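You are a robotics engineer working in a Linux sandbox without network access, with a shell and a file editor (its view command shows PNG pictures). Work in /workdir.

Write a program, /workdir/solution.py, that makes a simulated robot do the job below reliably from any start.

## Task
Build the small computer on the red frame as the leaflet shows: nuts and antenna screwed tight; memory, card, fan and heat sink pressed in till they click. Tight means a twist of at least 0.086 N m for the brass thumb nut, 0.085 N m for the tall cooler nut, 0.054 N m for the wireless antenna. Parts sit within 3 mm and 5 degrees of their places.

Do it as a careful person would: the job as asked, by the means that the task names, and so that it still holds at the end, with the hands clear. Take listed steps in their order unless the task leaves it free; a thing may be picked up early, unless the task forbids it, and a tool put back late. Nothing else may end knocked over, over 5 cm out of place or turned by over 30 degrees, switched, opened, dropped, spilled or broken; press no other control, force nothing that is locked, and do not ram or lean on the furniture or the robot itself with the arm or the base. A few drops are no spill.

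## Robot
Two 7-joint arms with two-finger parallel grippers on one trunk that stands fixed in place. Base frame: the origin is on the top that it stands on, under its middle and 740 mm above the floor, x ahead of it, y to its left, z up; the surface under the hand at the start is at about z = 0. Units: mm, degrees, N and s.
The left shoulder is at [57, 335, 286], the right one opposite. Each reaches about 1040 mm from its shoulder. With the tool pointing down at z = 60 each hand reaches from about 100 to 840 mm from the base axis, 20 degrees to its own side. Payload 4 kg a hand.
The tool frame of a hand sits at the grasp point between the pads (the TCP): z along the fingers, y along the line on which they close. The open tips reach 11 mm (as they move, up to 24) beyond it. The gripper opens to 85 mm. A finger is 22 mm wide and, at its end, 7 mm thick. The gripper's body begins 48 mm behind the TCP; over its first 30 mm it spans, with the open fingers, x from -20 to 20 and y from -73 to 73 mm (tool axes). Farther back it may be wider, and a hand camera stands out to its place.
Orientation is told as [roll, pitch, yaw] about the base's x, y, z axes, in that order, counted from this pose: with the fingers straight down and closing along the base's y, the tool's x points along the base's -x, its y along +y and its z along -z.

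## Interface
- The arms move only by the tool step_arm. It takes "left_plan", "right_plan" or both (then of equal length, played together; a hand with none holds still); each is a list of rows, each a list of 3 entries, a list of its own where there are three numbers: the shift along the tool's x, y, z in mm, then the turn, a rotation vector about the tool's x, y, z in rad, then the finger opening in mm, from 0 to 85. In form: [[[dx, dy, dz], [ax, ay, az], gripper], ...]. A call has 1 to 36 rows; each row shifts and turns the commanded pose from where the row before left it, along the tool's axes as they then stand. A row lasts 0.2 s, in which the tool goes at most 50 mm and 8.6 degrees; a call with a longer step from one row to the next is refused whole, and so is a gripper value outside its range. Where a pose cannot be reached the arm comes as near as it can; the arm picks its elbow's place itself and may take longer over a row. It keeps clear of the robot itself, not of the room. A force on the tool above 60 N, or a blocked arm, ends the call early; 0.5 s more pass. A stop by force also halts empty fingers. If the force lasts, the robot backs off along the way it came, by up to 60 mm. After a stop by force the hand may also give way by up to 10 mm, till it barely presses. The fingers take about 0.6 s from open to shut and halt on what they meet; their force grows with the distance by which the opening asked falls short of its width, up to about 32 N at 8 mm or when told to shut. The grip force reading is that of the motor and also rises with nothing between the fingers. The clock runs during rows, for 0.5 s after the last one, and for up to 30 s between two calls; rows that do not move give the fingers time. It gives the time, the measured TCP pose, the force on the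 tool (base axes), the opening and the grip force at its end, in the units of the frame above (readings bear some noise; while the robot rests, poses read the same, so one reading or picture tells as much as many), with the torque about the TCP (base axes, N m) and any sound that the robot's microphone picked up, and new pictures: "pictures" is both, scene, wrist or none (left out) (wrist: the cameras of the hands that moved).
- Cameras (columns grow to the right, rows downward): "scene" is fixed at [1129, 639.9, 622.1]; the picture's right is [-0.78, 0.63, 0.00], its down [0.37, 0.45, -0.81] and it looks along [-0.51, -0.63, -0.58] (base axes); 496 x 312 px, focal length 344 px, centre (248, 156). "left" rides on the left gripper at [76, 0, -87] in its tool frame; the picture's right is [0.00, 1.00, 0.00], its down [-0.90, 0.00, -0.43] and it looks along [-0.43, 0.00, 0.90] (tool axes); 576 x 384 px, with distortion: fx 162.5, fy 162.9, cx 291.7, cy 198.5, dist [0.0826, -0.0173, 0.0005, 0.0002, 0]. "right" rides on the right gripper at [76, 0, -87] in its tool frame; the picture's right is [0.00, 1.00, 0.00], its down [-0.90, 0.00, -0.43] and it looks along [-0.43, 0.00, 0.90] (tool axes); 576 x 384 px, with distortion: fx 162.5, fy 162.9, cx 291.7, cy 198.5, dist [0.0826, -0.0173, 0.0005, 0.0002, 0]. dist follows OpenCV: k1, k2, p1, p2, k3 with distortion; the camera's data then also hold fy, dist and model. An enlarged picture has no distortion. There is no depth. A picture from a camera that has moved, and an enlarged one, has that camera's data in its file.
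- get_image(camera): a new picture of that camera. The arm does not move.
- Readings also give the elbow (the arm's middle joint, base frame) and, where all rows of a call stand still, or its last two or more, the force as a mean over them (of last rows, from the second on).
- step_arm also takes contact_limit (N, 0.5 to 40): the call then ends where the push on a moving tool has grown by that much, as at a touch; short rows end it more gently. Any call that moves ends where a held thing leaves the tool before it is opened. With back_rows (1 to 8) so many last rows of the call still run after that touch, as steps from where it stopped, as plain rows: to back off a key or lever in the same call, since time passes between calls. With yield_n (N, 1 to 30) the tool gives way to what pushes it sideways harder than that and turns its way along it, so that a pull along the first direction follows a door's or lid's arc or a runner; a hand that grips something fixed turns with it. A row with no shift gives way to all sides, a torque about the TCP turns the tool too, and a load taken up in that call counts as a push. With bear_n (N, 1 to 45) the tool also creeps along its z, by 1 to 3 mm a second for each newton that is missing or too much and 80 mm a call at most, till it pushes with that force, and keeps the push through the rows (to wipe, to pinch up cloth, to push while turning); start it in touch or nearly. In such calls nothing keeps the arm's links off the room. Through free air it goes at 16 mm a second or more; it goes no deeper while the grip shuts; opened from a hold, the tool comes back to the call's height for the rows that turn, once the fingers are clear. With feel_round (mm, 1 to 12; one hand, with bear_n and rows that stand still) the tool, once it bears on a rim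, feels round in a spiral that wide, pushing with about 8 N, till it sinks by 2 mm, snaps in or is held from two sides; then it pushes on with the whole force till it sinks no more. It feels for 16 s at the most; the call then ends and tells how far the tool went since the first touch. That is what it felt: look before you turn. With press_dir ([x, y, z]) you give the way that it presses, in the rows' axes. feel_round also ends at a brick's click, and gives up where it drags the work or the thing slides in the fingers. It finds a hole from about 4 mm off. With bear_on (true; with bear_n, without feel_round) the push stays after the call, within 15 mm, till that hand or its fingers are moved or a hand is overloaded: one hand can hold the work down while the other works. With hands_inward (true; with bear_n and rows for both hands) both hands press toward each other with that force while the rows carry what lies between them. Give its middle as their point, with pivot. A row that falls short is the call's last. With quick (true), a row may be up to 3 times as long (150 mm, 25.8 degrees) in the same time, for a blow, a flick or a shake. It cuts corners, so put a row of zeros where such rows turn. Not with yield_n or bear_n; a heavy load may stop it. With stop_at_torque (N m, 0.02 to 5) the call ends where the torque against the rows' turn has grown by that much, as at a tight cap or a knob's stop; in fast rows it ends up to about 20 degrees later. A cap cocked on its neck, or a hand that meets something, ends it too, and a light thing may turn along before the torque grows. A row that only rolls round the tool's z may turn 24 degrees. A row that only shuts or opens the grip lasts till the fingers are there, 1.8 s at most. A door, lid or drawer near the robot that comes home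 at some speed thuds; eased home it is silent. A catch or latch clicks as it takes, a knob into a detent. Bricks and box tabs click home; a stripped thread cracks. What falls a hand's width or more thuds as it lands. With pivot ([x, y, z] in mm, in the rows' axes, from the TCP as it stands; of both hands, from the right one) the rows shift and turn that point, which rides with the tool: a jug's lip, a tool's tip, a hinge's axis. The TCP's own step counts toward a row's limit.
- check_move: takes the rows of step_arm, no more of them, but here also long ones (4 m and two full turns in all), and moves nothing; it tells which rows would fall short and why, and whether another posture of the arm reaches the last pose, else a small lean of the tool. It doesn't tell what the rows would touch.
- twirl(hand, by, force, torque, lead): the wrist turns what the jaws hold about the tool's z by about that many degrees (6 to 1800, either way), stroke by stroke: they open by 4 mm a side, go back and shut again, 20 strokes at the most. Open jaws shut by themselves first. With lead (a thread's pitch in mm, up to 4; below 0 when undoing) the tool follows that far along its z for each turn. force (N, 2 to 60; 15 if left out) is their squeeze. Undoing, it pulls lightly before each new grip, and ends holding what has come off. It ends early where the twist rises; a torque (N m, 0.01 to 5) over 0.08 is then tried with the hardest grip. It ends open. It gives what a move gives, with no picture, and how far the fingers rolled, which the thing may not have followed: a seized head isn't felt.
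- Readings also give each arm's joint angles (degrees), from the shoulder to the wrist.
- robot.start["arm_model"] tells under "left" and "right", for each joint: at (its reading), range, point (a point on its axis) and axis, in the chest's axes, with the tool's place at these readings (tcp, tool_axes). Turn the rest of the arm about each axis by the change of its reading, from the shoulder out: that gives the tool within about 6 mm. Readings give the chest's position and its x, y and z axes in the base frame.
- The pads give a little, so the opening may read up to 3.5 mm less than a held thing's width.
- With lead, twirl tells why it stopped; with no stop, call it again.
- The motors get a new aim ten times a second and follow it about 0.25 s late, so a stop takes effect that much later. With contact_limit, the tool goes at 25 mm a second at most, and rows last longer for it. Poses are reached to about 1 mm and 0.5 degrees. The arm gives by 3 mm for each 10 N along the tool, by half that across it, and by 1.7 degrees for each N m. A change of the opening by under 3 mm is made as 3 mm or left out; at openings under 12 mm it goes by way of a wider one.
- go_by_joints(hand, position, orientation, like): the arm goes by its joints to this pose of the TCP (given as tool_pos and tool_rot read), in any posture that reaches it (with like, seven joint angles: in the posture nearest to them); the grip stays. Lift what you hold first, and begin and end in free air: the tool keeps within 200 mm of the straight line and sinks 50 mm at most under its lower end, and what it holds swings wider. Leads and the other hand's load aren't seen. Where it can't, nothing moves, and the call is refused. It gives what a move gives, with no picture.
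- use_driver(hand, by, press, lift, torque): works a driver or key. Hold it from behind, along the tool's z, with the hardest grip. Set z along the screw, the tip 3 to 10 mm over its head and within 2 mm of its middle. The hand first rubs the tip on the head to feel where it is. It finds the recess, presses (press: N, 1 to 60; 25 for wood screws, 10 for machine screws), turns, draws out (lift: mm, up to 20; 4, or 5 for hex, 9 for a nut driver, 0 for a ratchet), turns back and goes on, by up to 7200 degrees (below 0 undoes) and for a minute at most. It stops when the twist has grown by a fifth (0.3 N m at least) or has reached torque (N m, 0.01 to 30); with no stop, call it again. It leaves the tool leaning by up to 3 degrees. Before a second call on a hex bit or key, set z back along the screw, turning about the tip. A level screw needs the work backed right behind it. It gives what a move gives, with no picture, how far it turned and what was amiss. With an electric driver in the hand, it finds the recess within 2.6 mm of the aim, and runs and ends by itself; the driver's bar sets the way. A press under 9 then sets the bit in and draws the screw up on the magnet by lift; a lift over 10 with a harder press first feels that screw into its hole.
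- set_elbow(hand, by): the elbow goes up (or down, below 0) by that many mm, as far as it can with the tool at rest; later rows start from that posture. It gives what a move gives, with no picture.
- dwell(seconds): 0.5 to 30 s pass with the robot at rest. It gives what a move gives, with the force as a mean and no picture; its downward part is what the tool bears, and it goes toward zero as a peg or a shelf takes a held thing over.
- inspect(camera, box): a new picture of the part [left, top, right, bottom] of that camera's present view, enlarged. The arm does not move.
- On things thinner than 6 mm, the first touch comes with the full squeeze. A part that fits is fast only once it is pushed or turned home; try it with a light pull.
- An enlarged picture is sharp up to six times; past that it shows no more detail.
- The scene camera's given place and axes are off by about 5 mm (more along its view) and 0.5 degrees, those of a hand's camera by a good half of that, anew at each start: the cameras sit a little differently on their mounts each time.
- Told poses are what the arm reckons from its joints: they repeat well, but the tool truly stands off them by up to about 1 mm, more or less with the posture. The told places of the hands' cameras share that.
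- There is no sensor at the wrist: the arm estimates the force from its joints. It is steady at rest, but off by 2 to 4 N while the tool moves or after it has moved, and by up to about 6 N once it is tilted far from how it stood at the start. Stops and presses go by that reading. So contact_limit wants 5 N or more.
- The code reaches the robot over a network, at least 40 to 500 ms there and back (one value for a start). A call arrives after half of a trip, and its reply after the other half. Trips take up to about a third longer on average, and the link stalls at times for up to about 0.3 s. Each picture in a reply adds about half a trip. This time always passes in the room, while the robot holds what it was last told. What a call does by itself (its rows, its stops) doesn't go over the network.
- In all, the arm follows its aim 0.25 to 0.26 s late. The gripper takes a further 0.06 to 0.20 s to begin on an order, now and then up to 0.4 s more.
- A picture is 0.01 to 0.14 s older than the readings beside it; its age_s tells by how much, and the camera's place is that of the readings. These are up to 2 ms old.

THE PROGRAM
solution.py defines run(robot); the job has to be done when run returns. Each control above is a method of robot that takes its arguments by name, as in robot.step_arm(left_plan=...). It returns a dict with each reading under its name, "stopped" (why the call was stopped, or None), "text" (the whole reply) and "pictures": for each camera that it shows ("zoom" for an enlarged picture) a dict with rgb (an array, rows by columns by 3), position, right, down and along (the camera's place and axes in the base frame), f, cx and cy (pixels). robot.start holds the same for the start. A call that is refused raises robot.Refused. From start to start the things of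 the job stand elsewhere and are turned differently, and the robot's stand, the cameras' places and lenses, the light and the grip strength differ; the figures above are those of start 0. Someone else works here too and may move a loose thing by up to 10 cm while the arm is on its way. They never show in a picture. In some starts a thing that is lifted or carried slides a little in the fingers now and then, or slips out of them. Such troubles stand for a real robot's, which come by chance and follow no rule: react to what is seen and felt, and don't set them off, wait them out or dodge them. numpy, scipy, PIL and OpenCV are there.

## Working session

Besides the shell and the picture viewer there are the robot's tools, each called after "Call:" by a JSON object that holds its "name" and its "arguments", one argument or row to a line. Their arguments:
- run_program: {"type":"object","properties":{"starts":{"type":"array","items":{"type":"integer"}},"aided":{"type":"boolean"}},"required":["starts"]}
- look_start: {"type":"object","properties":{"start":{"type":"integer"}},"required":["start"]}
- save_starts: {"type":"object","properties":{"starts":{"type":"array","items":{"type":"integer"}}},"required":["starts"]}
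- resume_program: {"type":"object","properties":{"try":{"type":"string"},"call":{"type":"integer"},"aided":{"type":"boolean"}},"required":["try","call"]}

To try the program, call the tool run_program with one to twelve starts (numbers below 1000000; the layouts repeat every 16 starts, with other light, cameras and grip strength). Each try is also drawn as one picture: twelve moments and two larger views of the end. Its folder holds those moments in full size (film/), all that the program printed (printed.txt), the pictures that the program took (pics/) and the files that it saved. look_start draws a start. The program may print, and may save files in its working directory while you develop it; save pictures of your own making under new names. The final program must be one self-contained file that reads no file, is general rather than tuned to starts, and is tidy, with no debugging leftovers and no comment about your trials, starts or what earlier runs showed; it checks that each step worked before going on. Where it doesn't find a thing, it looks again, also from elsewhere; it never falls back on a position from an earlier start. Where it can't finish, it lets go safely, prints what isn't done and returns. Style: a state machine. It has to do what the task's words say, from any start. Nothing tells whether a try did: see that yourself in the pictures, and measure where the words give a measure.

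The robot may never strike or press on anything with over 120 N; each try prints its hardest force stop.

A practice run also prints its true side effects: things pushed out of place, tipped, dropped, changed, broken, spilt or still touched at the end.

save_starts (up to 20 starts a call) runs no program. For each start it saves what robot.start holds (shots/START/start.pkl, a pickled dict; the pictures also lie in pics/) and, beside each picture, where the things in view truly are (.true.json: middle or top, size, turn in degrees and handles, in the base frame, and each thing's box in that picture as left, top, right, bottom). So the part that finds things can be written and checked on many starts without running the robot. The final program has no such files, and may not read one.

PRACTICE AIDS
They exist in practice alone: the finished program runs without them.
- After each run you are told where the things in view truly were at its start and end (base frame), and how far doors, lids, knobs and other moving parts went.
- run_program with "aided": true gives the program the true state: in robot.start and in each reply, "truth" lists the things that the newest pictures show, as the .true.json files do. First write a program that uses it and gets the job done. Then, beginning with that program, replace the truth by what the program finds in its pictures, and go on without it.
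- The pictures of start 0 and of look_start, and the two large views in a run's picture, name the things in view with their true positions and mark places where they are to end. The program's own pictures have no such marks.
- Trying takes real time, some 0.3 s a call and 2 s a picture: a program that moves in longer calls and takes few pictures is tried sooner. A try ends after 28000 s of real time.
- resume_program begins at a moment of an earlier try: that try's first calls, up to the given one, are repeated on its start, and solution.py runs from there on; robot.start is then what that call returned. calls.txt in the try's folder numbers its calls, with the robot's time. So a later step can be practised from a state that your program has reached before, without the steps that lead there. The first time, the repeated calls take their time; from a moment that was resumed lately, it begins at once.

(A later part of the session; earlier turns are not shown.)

```bash
cd /workdir && ls && wc -l src/*.py
```

```text
__pycache__
ba.py
bn.py
build.sh
cal4.pkl
calres.pkl
calres2.pkl
dev.py
dev_head.py
dq.py
dr.py
ds.py
ds2.py
ed.py
h1.py
h2.py
lg.py
lib0.py
m1.pkl
m1.py
m2.pkl
m2.py
m3.pkl
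m3.py
m4.py
m5.py
m6.py
m7.py
m8.py
meas.py
mock.py
mont.py
pics
runs
sets.py
shots
solution.py
src
src_017
src_old
start0
subsets.txt
t1.py
t10.py
t11.py
t12.py
t13.py
t14.py
t15.py
t16.py
t17.py
t18.py
t19.py
t2.py
t20.py
t21.py
t22.py
t23.py
t24.py
t25.py
t26.py
t27.py
t28.py
t29.py
t3.py
t30.py
t31.py
t32.py
t33.py
t34.py
t35.py
t36.py
t37.py
t4.py
t5.py
t6.py
t7.py
t8.py
t9.py
t_close.py
t_collect.py
v
x1.py
x2.py
x3.py
x4.py
x5.py
y1.py
   284 src/a_geom.py
   292 src/b_shapes.py
   186 src/c_view.py
   268 src/d_tint.py
   133 src/d_trace.py
   261 src/e_arm.py
   173 src/f_kinds.py
   299 src/g_plan.py
    96 src/h_find.py
   301 src/i_scout.py
   311 src/j_build.py
  2604 total
```

```bash
cd /workdir && cat src/a_geom.py src/b_shapes.py
```

```text
"""Builds the small computer on the red frame, in the order of the leaflet."""
import itertools
import re
from dataclasses import dataclass, field
from functools import cached_property, lru_cache, partial

import cv2
import numpy as np
from scipy.spatial.transform import Rotation

cv2.setNumThreads(1)

# --------------------------------------------------------------------------
# Geometry. Poses are 4 x 4 matrices; lengths are in mm, angles in degrees.
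# --------------------------------------------------------------------------

X, Y, Z = np.eye(3)
DOWNWARD = np.diag([-1.0, 1.0, -1.0, 1.0])


def shift(x, y=None, z=None):
    pose = np.eye(4)
    pose[:3, 3] = x if y is None else (x, y, z)
    return pose


def turn(axis, degrees=1.0):
    pose = np.eye(4)
    pose[:3, :3] = cv2.Rodrigues(np.radians(degrees) * np.asarray(axis, float))[0]
    return pose


def inverse(pose):
    return np.linalg.inv(pose)


def carry(pose, points):
    """The points as one pose, or each of many, places them."""
    origin = pose[..., :3, 3]
    return np.asarray(points, float) @ pose[..., :3, :3].swapaxes(-1, -2) + (origin[..., None, :] if np.ndim(points) > 1 else origin)


def dot(a, b):
    return (a * b).sum(-1)


def unit(vectors):
    vectors = np.asarray(vectors, float)
    return vectors / np.maximum(np.linalg.norm(vectors, axis=-1, keepdims=True), 1e-9)


def nudged(pose, step):
    """The pose shifted by step[:3] and turned about its own origin by step[3:], in base axes."""
    out = turn(step[3:6]) @ pose
    out[:3, 3] = pose[:3, 3] + step[:3]
    return out


def gap(start, end):
    """The step that takes one pose to another, as nudged() reads it."""
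    spin = Rotation.from_matrix(end[:3, :3] @ start[:3, :3].T).as_rotvec(degrees=True)
    return np.concatenate([end[:3, 3] - start[:3, 3], spin])


def apart(a, b):
    """Distance and angle between two poses."""
    step = gap(a, b)
    return np.linalg.norm(step[:3]), np.linalg.norm(step[3:])


def angle_between(a, b):
    return np.degrees(np.arccos(np.clip(dot(unit(a), unit(b)), -1, 1)))


def angle_about(axis, a, b):
    """The turn about the axis that takes a to b, both being square to it."""
    return np.degrees(np.arctan2(dot(np.cross(a, b), axis), dot(a, b)))


def heading(vector):
    return np.degrees(np.arctan2(vector[1], vector[0]))


def wrapped(degrees):
    return (degrees + 180) % 360 - 180


def axes_pose(origin, y_axis, z_axis):
    """The pose with this z axis and, as nearly as possible, this y axis."""
    z_axis = unit(z_axis)
    x_axis = unit(np.cross(y_axis, z_axis))
    pose = shift(origin)
    pose[:3, :3] = np.column_stack([x_axis, np.cross(z_axis, x_axis), z_axis])
    return pose


def raised(pose, height):
    return shift(0, 0, height) @ pose


def at_height(pose, z):
    return raised(pose, z - pose[2, 3])


def box_corners(box):
    return np.array(list(itertools.product(*np.transpose(box))))


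def skin(boxes, pitch):
    """Points on the faces of the boxes, no farther apart than the pitch."""
    points = []
    for low, high in boxes:
        grid = np.array(list(itertools.product(*(np.linspace(a, b, 1 + int(np.ceil((b - a) / pitch))) for a, b in zip(low, high)))))
        points.append(grid[((grid == low) | (grid == high)).any(1)])
    return np.vstack(points)


def within(poses, points, boxes, margin=0.0):
    """For each pose, whether it puts one of the points into one of the boxes."""
    hit = np.zeros(len(poses), bool)
    for first in range(0, len(poses), 200):
        placed = carry(poses[first:first + 200], points)
        for low, high in boxes:
            hit[first:first + 200] |= ((placed > low - margin) & (placed < high + margin)).all(-1).any(-1)
    return hit


def piercing(pose, boxes, points, eye, margin=0.2):
    """Which lines of sight from the points to the eye pass through one of the boxes (given in pose's frame)."""
    if not len(boxes):
        return np.zeros(len(points), bool)
    back, hit = inverse(pose), np.ones(len(points), bool)
    points, eye = carry(back, points), carry(back, eye)
    for group in (np.array([[boxes[:, 0].min(0), boxes[:, 1].max(0)]]), boxes):
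        start = points[hit, None]
        way = np.where(np.abs(eye - start) < 1e-9, 1e-9, eye - start)
        a, b = (group[:, 0] + margin - start) / way, (group[:, 1] - margin - start) / way
        enter, leave = np.minimum(a, b).max(2), np.maximum(a, b).min(2)
        hit[hit] = ((enter < leave) & (leave > 0) & (enter < 1)).any(1)
    return hit


class Shape:
    """A rigid thing as the cameras see it: edges to fit, solids that hide, and coloured surface spots."""

    def __init__(self, spacing=2.0):
        self.spacing = spacing
        self.points, self.tangents = np.zeros((0, 3)), np.zeros((0, 3))
        self.solids = np.zeros((0, 2, 3))
        self.rods = []
        self.spots, self.tints = np.zeros((0, 3)), []

    def _edge(self, points, tangents):
        self.points = np.vstack([self.points, points])
        self.tangents = np.vstack([self.tangents, np.broadcast_to(tangents, points.shape)])

    def line(self, a, b):
        a, b = np.array(a, float), np.array(b, float)
        count = max(2, round(np.linalg.norm(b - a) / self.spacing))
        share = np.linspace(0, 1, count + 2)[1:-1, None]
        self._edge(a + share * (b - a), unit(b - a))

    def outline(self, corners):
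        for a, b in zip(corners, corners[1:] + corners[:1]):
            self.line(a, b)

    def square(self, xs, ys, z):
        self.outline([(xs[0], ys[0], z), (xs[1], ys[0], z), (xs[1], ys[1], z), (xs[0], ys[1], z)])

    def panel(self, axis, level, across, zs):
        """An upright rectangle, at this level along the x or the y axis."""
        self.outline([(*np.roll((level, across[a]), axis), zs[b]) for a, b in ((0, 0), (1, 0), (1, 1), (0, 1))])

    def ring(self, centre, radius, across=(X, Y)):
        count = max(14, round(2 * np.pi * radius / self.spacing))
        angles = np.linspace(0, 2 * np.pi, count, endpoint=False)[:, None]
        cos, sin = np.cos(angles), np.sin(angles)
        self._edge(centre + radius * (cos * across[0] + sin * across[1]), cos * across[1] - sin * across[0])

    def paint(self, tint, xs, ys, zs, pitch=None):
        """Spots of one colour on a grid over a flat patch."""
        pitch = pitch or 2.5 * self.spacing
        grid = [np.linspace(lo, hi, 2 * max(1, round((hi - lo) / pitch)) + 1)[1::2] for lo, hi in (xs, ys, zs)]
        self.dab(tint, list(itertools.product(*grid)))

    def dab(self, tint, spots):
        self.spots = np.vstack([self.spots, spots])
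        self.tints += [tint] * len(spots)

    def solid(self, xs, ys, zs):
        self.solids = np.vstack([self.solids, np.transpose([xs, ys, zs])[None]])

    def box(self, xs, ys, zs, tint=None, foot=True):
        self.solid(xs, ys, zs)
        self.square(xs, ys, zs[1])
        if foot:
            self.square(xs, ys, zs[0])
        if zs[1] - zs[0] > 5:
            for x, y in itertools.product(xs, ys):
                self.line((x, y, zs[0]), (x, y, zs[1]))
        for axis, end in itertools.product(range(3), range(2)) if tint else ():
            spans = [xs, ys, zs]
            spans[axis] = (spans[axis][end],) * 2
            self.paint(tint, *spans)

    def well(self, xs, ys, zs, inner_xs, inner_ys, tint=None):
        """Four walls round an opening."""
        for wall in (((xs[0], inner_xs[0]), ys), ((inner_xs[1], xs[1]), ys),
                     (xs, (ys[0], inner_ys[0])), (xs, (inner_ys[1], ys[1]))):
            self.solid(*wall, zs)
            if tint:
                self.paint(tint, *wall, (zs[1], zs[1]))
        self.square(xs, ys, zs[1])
        self.square(xs, ys, zs[0])
        self.square(inner_xs, inner_ys, zs[1])

    def rod(self, x, y, zs, radius, tint=None, rims=(0, 1)):
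        """A round bar along z."""
        self.rods.append((x, y, *zs, radius))
        for angle in np.radians([15, 35, 55, 75]):
            a, b = radius * np.cos(angle), radius * np.sin(angle)
            self.solid((x - a, x + a), (y - b, y + b), zs)
        for end in rims:
            self.ring(np.array([x, y, zs[end]]), radius)
        if tint:
            heights = np.linspace(*zs, 2 * max(1, round((zs[1] - zs[0]) / 5)) + 1)[1::2]
            for z in heights:
                self.dab(tint, np.add(circle(radius, z, 9), (x, y, 0)))

    def edges(self, eye):
        """Edge points and their directions, with the outlines that the rods show to this eye."""
        points, tangents = [self.points], [self.tangents]
        for x, y, low, high, radius in self.rods:
            offset = eye[:2] - (x, y)
            distance = np.linalg.norm(offset)
            if distance > 2 * radius:
                heights = np.linspace(low, high, max(3, round((high - low) / self.spacing)) + 2)[1:-1]
                for side in (-1, 1):
                    angle = np.arctan2(offset[1], offset[0]) + side * np.arccos(radius / distance)
                    points.append([(x + radius * np.cos(angle), y + radius * np.sin(angle), z) for z in heights])
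                    tangents.append(np.tile(Z, (len(heights), 1)))
        return np.vstack(points), np.vstack(tangents)

    @cached_property
    def bounds(self):
        return np.array([self.solids[:, 0].min(0), self.solids[:, 1].max(0)])

    @cached_property
    def middle(self):
        return self.bounds.mean(0)

    @cached_property
    def palette(self):
        return tuple(sorted(set(self.tints)))

    @cached_property
    def radius(self):
        return np.linalg.norm(self.bounds[1] - self.bounds[0]) / 2

    @cached_property
    def corners(self):
        return np.vstack([box_corners(box) for box in self.solids])

    def heights(self, pose):
        """The levels of its lowest and its highest point."""
        levels = carry(pose, self.corners)[:, 2]
        return levels.min(), levels.max()

    def rested(self, pose, level):
        return raised(pose, level - self.heights(pose)[0])

    def levelled(self, pose):
        """The pose, tipped about the shape's middle by as little as makes one of its axes upright."""
        axis = pose[:3, np.abs(pose[2, :3]).argmax()]
        axis = axis * np.sign(axis[2])
        return nudged(pose @ shift(self.middle), np.r_[0, 0, 0, angle_between(axis, Z) * unit(np.cross(axis, Z))]) @ shift(-self.middle)


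def span(middle, size):
    return middle - size / 2, middle + size / 2


def circle(radius, z, count):
    return [(radius * np.cos(angle), radius * np.sin(angle), z) for angle in np.arange(count) * 2 * np.pi / count]


# --------------------------------------------------------------------------
# The things. Each shape has its origin at the middle of its foot, and the axes that it has in the finished computer.
# --------------------------------------------------------------------------

MAT_TOP = 6.0
PLATE_TOP = 14.0
BOARD_SEAT = 24.0
POSTS = ((-75, -75), (75, 75), (75, -75), (-77, 27))


def frame_shape():
    """The red frame; its origin is on the table, under the middle of the motherboard's place."""
    shape = Shape(3.0)
    shape.solid((-99, 99), (-94, 194), (MAT_TOP, PLATE_TOP))
    shape.square((-99.1, 99.1), (-94, 193.8), PLATE_TOP)
    shape.paint('red', (-99, 99), (-94, 194), (PLATE_TOP, PLATE_TOP), 12)
    for xs, ys in (((-108, -104), (-94, 194)), ((104, 108), (-94, 194)), ((-99, 99), (-103, -99)), ((-99, 99), (199, 203))):
        shape.paint('mat', xs, ys, (MAT_TOP, MAT_TOP), 8)
    shape.well(span(-40.1, 106.6), span(147.7, 61), (PLATE_TOP, 21.7), span(-40.1, 101), span(147.7, 55.2), 'black')
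    for x in (41.9, 81.8):
        shape.well(span(x, 13.9), span(147.6, 76.6), (PLATE_TOP, 35.5), span(x, 8.4), span(147.6, 71.4), 'black')
    shape.spacing = 1.0
    for index, (x, y) in enumerate(POSTS):
        shape.rod(x, y, (PLATE_TOP, BOARD_SEAT - 0.3), 3.25, rims=(1,))
        shape.rod(x, y, (BOARD_SEAT, 34.0 if index < 2 else 27.5), 2.0 if index < 2 else 1.8, rims=(1,))
    return shape


def board_shape():
    shape, top = Shape(2.0), 1.6
    shape.solid((-85, 85), (-85, 85), (0, top))
    shape.square((-85.1, 85.1), (-85.1, 85.1), top)
    for xs, ys in (((-84, -52), (-60, 38)), ((2, 84), (-24, 38)), ((-70, 52), (52, 64)), ((52, 84), (-68, -56))):
        shape.paint('green', xs, ys, (top, top), 8)
    for y in (45.9, 69.9):
        shape.well(span(-12.9, 139.1), span(y, 9.0), (top, 8.3), span(-12.9, 130.5), span(y, 2.2), 'pale')
    shape.well(span(62, 9), span(-10, 93), (top, 9.0), span(62, 4.2), span(-10, 87.8), 'black')
    for side in (-1, 1):
        shape.solid(span(36.2 + 13 * side, 2.6), span(-40, 28.6), (top, 5.0))
        shape.solid(span(36.2, 28.6), span(-40 + 13 * side, 2.6), (top, 5.0))
    shape.square(span(36.2, 12.3), span(-40, 12.3), 2.6)
    shape.box(span(-2.5, 74), span(-74, 21.2), (top, 31.4))
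    shape.solid(span(-25, 46.8), span(-5, 46.8), (top, 4.7))
    shape.square(span(-25, 46.8), span(-5, 46.8), top)
    shape.square(span(-25, 38.3), span(-5, 38.3), 4.8)
    for side in (-1, 1):
        shape.solid(span(-25, 46.8), span(-5 + 22 * side, 2.8), (top, 7.3))
        shape.line((-48.4, -5 + 23.4 * side, 7.3), (-1.6, -5 + 23.4 * side, 7.3))
    shape.spacing = 1.2
    for x, y in POSTS:
        shape.ring(np.array([x, y, top]), 5.2)
        shape.ring(np.array([x, y, top]), 2.5)
    for x in (-65, 15):
        shape.rod(x, -5, (top, 9.2), 3.1, rims=(1,))
        shape.rod(x, -5, (9.2, 23.4), 2.0, rims=(1,))
        shape.solid(span(x, 2), span(-5, 2), (23, 26))
    for index in range(7):
        shape.rod(-55.7 + 9.93 * index, -50, (top, 8.7), 2.45, rims=(1,))
    shape.rod(-30.3, -74.6, (31.4, 36.5), 2.95)
    return shape


def thumb_nut_shape():
    shape = Shape(1.0)
    shape.rod(0, 0, (0, 4), 4.5, rims=(0,))
    shape.rod(0, 0, (4, 16), 7.4, 'olive')
    for z, radius in ((0, 3.4), (16, 4.0), (16, 6.0)):
        shape.dab('brass', circle(radius, z, 8))
    for z in (0, 16):
        shape.ring(z * Z, 2.25)
        shape.dab('black', circle(0.7, z, 4))
    shape.dab('olive', circle(4.5, 2, 9))
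    return shape


def tall_nut_shape():
    shape = Shape(1.0)
    shape.rod(0, 0, (0, 20.3), 5.5, rims=(0,))
    shape.rod(0, 0, (20.3, 35.6), 7.0, rims=(0,))
    shape.ring(36.5 * Z, 6.5)
    shape.solid((-4.5, 4.5), (-4.5, 4.5), (30, 36.5))
    for radius in (1.5, 3.2, 4.8):
        shape.dab('steel', circle(radius, 36.5, 8))
    return shape


def antenna_shape():
    shape = Shape(1.2)
    shape.rod(0, 0, (0, 9.3), 6.05)
    shape.rod(0, 0, (9.3, 31.3), 6.05, 'black', rims=(1,))
    shape.rod(0, 0, (31.3, 54.5), 4.6, 'black', rims=(1,))
    shape.solid((-2, 2), (-2, 2), (54, 58))
    shape.dab('black', circle(1.5, 58, 6))
    return shape


def processor_shape():
    shape = Shape(1.2)
    for half, cut, low, high, edges in ((20.05, 6.3, 0, 1.4, (0.7,)), (17.6, 5.6, 1.4, 6, (6,))):
        shape.solid((-half, half), (cut - half, half), (low, high))
        shape.solid((-half, half - cut), (-half, half), (low, high))
        for z in edges:
            reach = half + 0.01
            shape.outline([(-reach, -reach, z), (reach - cut, -reach, z), (reach, cut - reach, z), (reach, reach, z), (-reach, reach, z)])
    shape.paint('steel', (-16, 16), (-4, 16), (6, 6), 7)
    shape.paint('steel', (-16, 2), (-16, -4), (6, 6), 7)
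    shape.dab('brass', [(12.3 + along + inward, -12.3 + along - inward, 6) for along in (-2, -1, 0, 1, 2) for inward in (0, -0.8)])
    for along in (-12, -6, 0, 6, 12):
        shape.dab('green', [(along, 19, 1.4), (along, -19, 1.4), (19, along, 1.4), (-19, along, 1.4)])
    return shape


def heat_sink_shape():
    shape = Shape(1.2)
    shape.solid((-11, 11), (-11, 11), (0, 17))
    shape.square((-11, 11), (-11, 11), 0)
    for y in np.linspace(-10.45, 10.45, 7):
        shape.square((-11, 11), span(y, 1.1), 17)
        for x, face in itertools.product((-11, 11), span(y, 1.1)):
            shape.line((x, face, 0 if abs(face) > 10.5 else 8), (x, face, 17))
    for side in (-1, 1):
        shape.paint('blue', (-11, 11), (11 * side,) * 2, (0, 17))
        shape.paint('blue', (11 * side,) * 2, (-11, 11), (0, 17))
    for z in (0, 17):
        shape.paint('blue', (-11, 11), (-11, 11), (z, z))
    return shape


def cooler_shape():
    shape, sides = Shape(1.5), span(0, 53.9)
    shape.box(sides, sides, (4, 22))
    shape.well(sides, sides, (22, 26), span(0, 49.9), span(0, 49.9))
    shape.paint('copper', (-23, 23), (-23, 23), (22, 22), 6)
    for y in np.linspace(-23.4, 23.4, 16):
        for side in (-0.6, 0.6):
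            shape.line((-8, y + side, 22), (8, y + side, 22))
    for side in (-1, 1):
        shape.box(sorted((20 * side, 46.75 * side)), (-8.8, 8.8), (0, 2.7), foot=False)
        shape.ring(np.array([40 * side, 0, 2.7]), 2.8)
        shape.dab('pale', [(x * side, y, 2.7) for x in (32, 38, 44) for y in (-6, 6)])
        shape.paint('black', (-25, 25), (26.9 * side,) * 2, (23, 25), 5)
    shape.solid((-20, 20), (-20, 20), (0, 4))
    return shape


def fan_shape():
    shape = Shape(1.5)
    shape.box((-25, 25), (-25, 25), (0, 15))
    shape.ring(15 * Z, 23.4)
    for radius in (5, 12, 17):
        shape.dab('black', circle(radius, 15, 12))
    for x, y in itertools.product((-1, 1), repeat=2):
        shape.dab('pale', [(a * x, b * y, 15) for a, b in ((22, 22), (19, 19), (22.5, 15), (15, 22.5), (22, 19), (19, 22))])
    return shape


def memory_shape():
    shape = Shape(2.0)
    shape.box((-66.5, 66.5), (-3.1, 3.1), (13, 37.2), foot=False)
    shape.solid((-66.5, 66.5), (-3.1, 3.1), (6, 14))
    shape.solid((-64, 64), (-0.7, 0.7), (0, 6))
    shape.box((54.4, 66.6), (-3.4, 3.4), (29.4, 37.6))
    shape.paint('purple', (-65, 52), (0, 0), (37.2, 37.2), 3)
    shape.paint('orange', (56, 65), (-1, 1), (37.6, 37.6), 1.2)
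    for side in (-1, 1):
        shape.panel(1, 3.1 * side, (-40.4, 20.8), (11.7, 24.1))
        for xs in ((-65, -43), (24, 52)):
            shape.paint('purple', xs, (3.1 * side,) * 2, (14, 34), 9)
        shape.paint('orange', (57, 64), (3.4 * side,) * 2, (31, 36), 1.5)
    return shape


def card_shape():
    shape = Shape(2.0)
    shape.box((-8, -4), (-67.8, 67.8), (7.3, 64), 'black')
    shape.box((-4, 8), (-66.5, 66.5), (8, 60.7))
    shape.paint('pale', (0, 6), (-64, 64), (60.7, 60.7), 3)
    for y in (-32, 32):
        shape.ring(np.array([8, y, 33]), 23.3, (Y, Z))
        shape.paint('black', (8, 8), span(y, 26), span(33, 26), 7)
    for y in (-61, 0, 61):
        shape.paint('pale', (8, 8), span(y, 6), (12, 56), 5)
    shape.solid((-5.8, -4.2), (-41.5, 41.5), (0, 7.3))
    shape.outline([(-5.81, -41.5, 7), (-5.81, -41.5, 0), (-5.81, 41.5, 0), (-5.81, 41.5, 7)])
    for x in (-5.8, -4.2):
        shape.paint('brass', (x, x), (-26, 40), (1, 3), 1.5)
    return shape


def drive_shape():
    shape = Shape(2.5)
    shape.box((-3.2, 3.2), (-34.7, 34.7), (22, 99.8), foot=False)
    shape.solid((-3.2, 3.2), (-34.7, 34.7), (0, 23))
    shape.paint('teal', (-1.5, 1.5), (-33, 33), (99.8, 99.8), 2)
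    for side in (-1, 1):
        shape.panel(0, 3.2 * side, (-29.5, 29.5), (29.9, 80.2))
        shape.paint('teal', (0, 0), (34.7 * side,) * 2, (20, 98), 4)
        shape.paint('teal', (3.2 * side,) * 2, (-33, 33), (14, 27), 6)
        shape.paint('grey', (3.2 * side,) * 2, (-26, 26), (40, 56), 8)
    return shape


def supply_shape():
    shape = Shape(2.0)
    shape.box((-49.6, 49.6), (-26.6, 26.6), (0, 39.6))
    for side in (-1, 1):
        shape.panel(1, 26.6 * side, (-35, 35), (14.2, 26.7))
        shape.paint('pale', (-48, 48), span(23.5 * side, 2), (39.6, 39.6), 4)
        shape.paint('pale', span(46 * side, 2), (-22, 22), (39.6, 39.6), 4)
    shape.paint('grey', (-38, 38), (-17, 17), (39.6, 39.6), 8)
    return shape


def holder_shape(length, width, height, floor=0.0):
    shape = Shape(2.0)
    shape.box(span(0, length), span(0, width), (floor, floor + height), 'pale')
    return shape


def mat_shape():
    shape, xs, ys = Shape(8.0), span(0, 320), span(0, 840)
    shape.solid(xs, ys, (0, MAT_TOP))
    shape.square(xs, ys, MAT_TOP)
    return shape


def leaflet_shapes():
    """The leaflet's lower margin, by which it is found, and the whole leaning sheet."""
    margin, sheet, slope = Shape(5.0), Shape(), np.array([-0.5, 0, 0.866])
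    margin.solid((-12, 0), (-210, 210), (-1, 0))
    margin.line((0, -210, 0), (0, 210, 0))
    margin.paint('pale', (-5, -5), (-208, 208), (0, 0), 8)
    for y in (-210, 210):
        for _ in range(4):
            margin.line((0, y, 0), (0, y, 0) + 40 * slope)
    for along in np.arange(9, 298, 9):
        sheet.solid((-150, (along - 9) * slope[0]), (-210, 210), ((along - 9) * slope[2], along * slope[2]))
    return margin, sheet


def pads_shape(opening):
    """The outlines of the finger pads, in the tool's frame."""
    shape, tip = Shape(1.0), tip_reach(opening)
    for side in (-1, 1):
        inner, grey, outer = (side * (opening / 2 + depth) for depth in (0.2, 1.7, 6.8))
        shape.line((11, grey, tip - 36), (11, grey, tip - 7))
        shape.line((11, outer, tip - 36), (11, outer, tip - 7))
        shape.line((11, grey, tip - 37.5), (11, outer, tip - 37.5))
        shape.line((9.7, grey, tip - 1.65), (9.7, outer, tip - 1.65))
        shape.line((6, inner, tip), (-6, inner, tip))
        shape.line((-11, inner, tip - 7), (-11, inner, tip - 26))
    return shape


def tip_reach(opening):
    """How far the finger tips stand beyond the TCP."""
    return np.sqrt(57.15 ** 2 - (opening / 2 - 4.9) ** 2) - 31.6


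def finger_solids(opening, squeezed=None):
    """Boxes round the fingers and round their links, in the tool's frame, over the way from opening to squeezed."""
    squeezed = opening if squeezed is None else squeezed
    tip, inner, half = tip_reach(squeezed), squeezed / 2, opening / 2
    fingers = (((-11, 11), (inner, half + 7), (tip - 38, tip)),
               ((-8, 8), (half + 6, half + 11), (tip - 14, tip - 5)),
               ((-8, 8), (half + 6, half + 14), (tip - 38, tip - 14)))
    links = (((-14, 14), (half + 3, half + 24), (tip - 55, tip - 33)),
             ((-20, 20), (max(half - 20, 3), max(half + 28, 55)), (-70, tip - 48)))
    return [np.array([[(xs[0], low, zs[0]), (xs[1], high, zs[1])] for xs, ys, zs in group for low, high in (ys, (-ys[1], -ys[0]))])
            for group in (fingers, links)]


PALM = np.array([[(-21, -58, -100), (21, 58, -48)], [(-33, -26, -100), (33, 26, -62)],
                 [(-57, -16, -116), (-33, 16, -86)], [(60, -13, -120), (100, 13, -82)]], float)
CUFF = np.array([[(-43, -25, -350), (43, 25, -84)], [(-25, -43, -350), (25, 43, -84)], [(38, -47, -168), (80, 47, -118)]], float)


def hand_solids(opening):
    return np.vstack([*finger_solids(opening), PALM, CUFF])


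@lru_cache(None)
def hand_skin(opening, squeezed):
    """Points on the hand, in groups, each with how far a thing between its points may be from the nearest."""
    fingers, links = finger_solids(opening, squeezed)
    return (skin(fingers, 4.5), 1.2), (skin(np.vstack([links, PALM]), 13), 6.0), (skin(CUFF, 32), 14.0)


FRAME, BOARD, MAT = frame_shape(), board_shape(), mat_shape()
LEAFLET_MARGIN, LEAFLET = leaflet_shapes()
```

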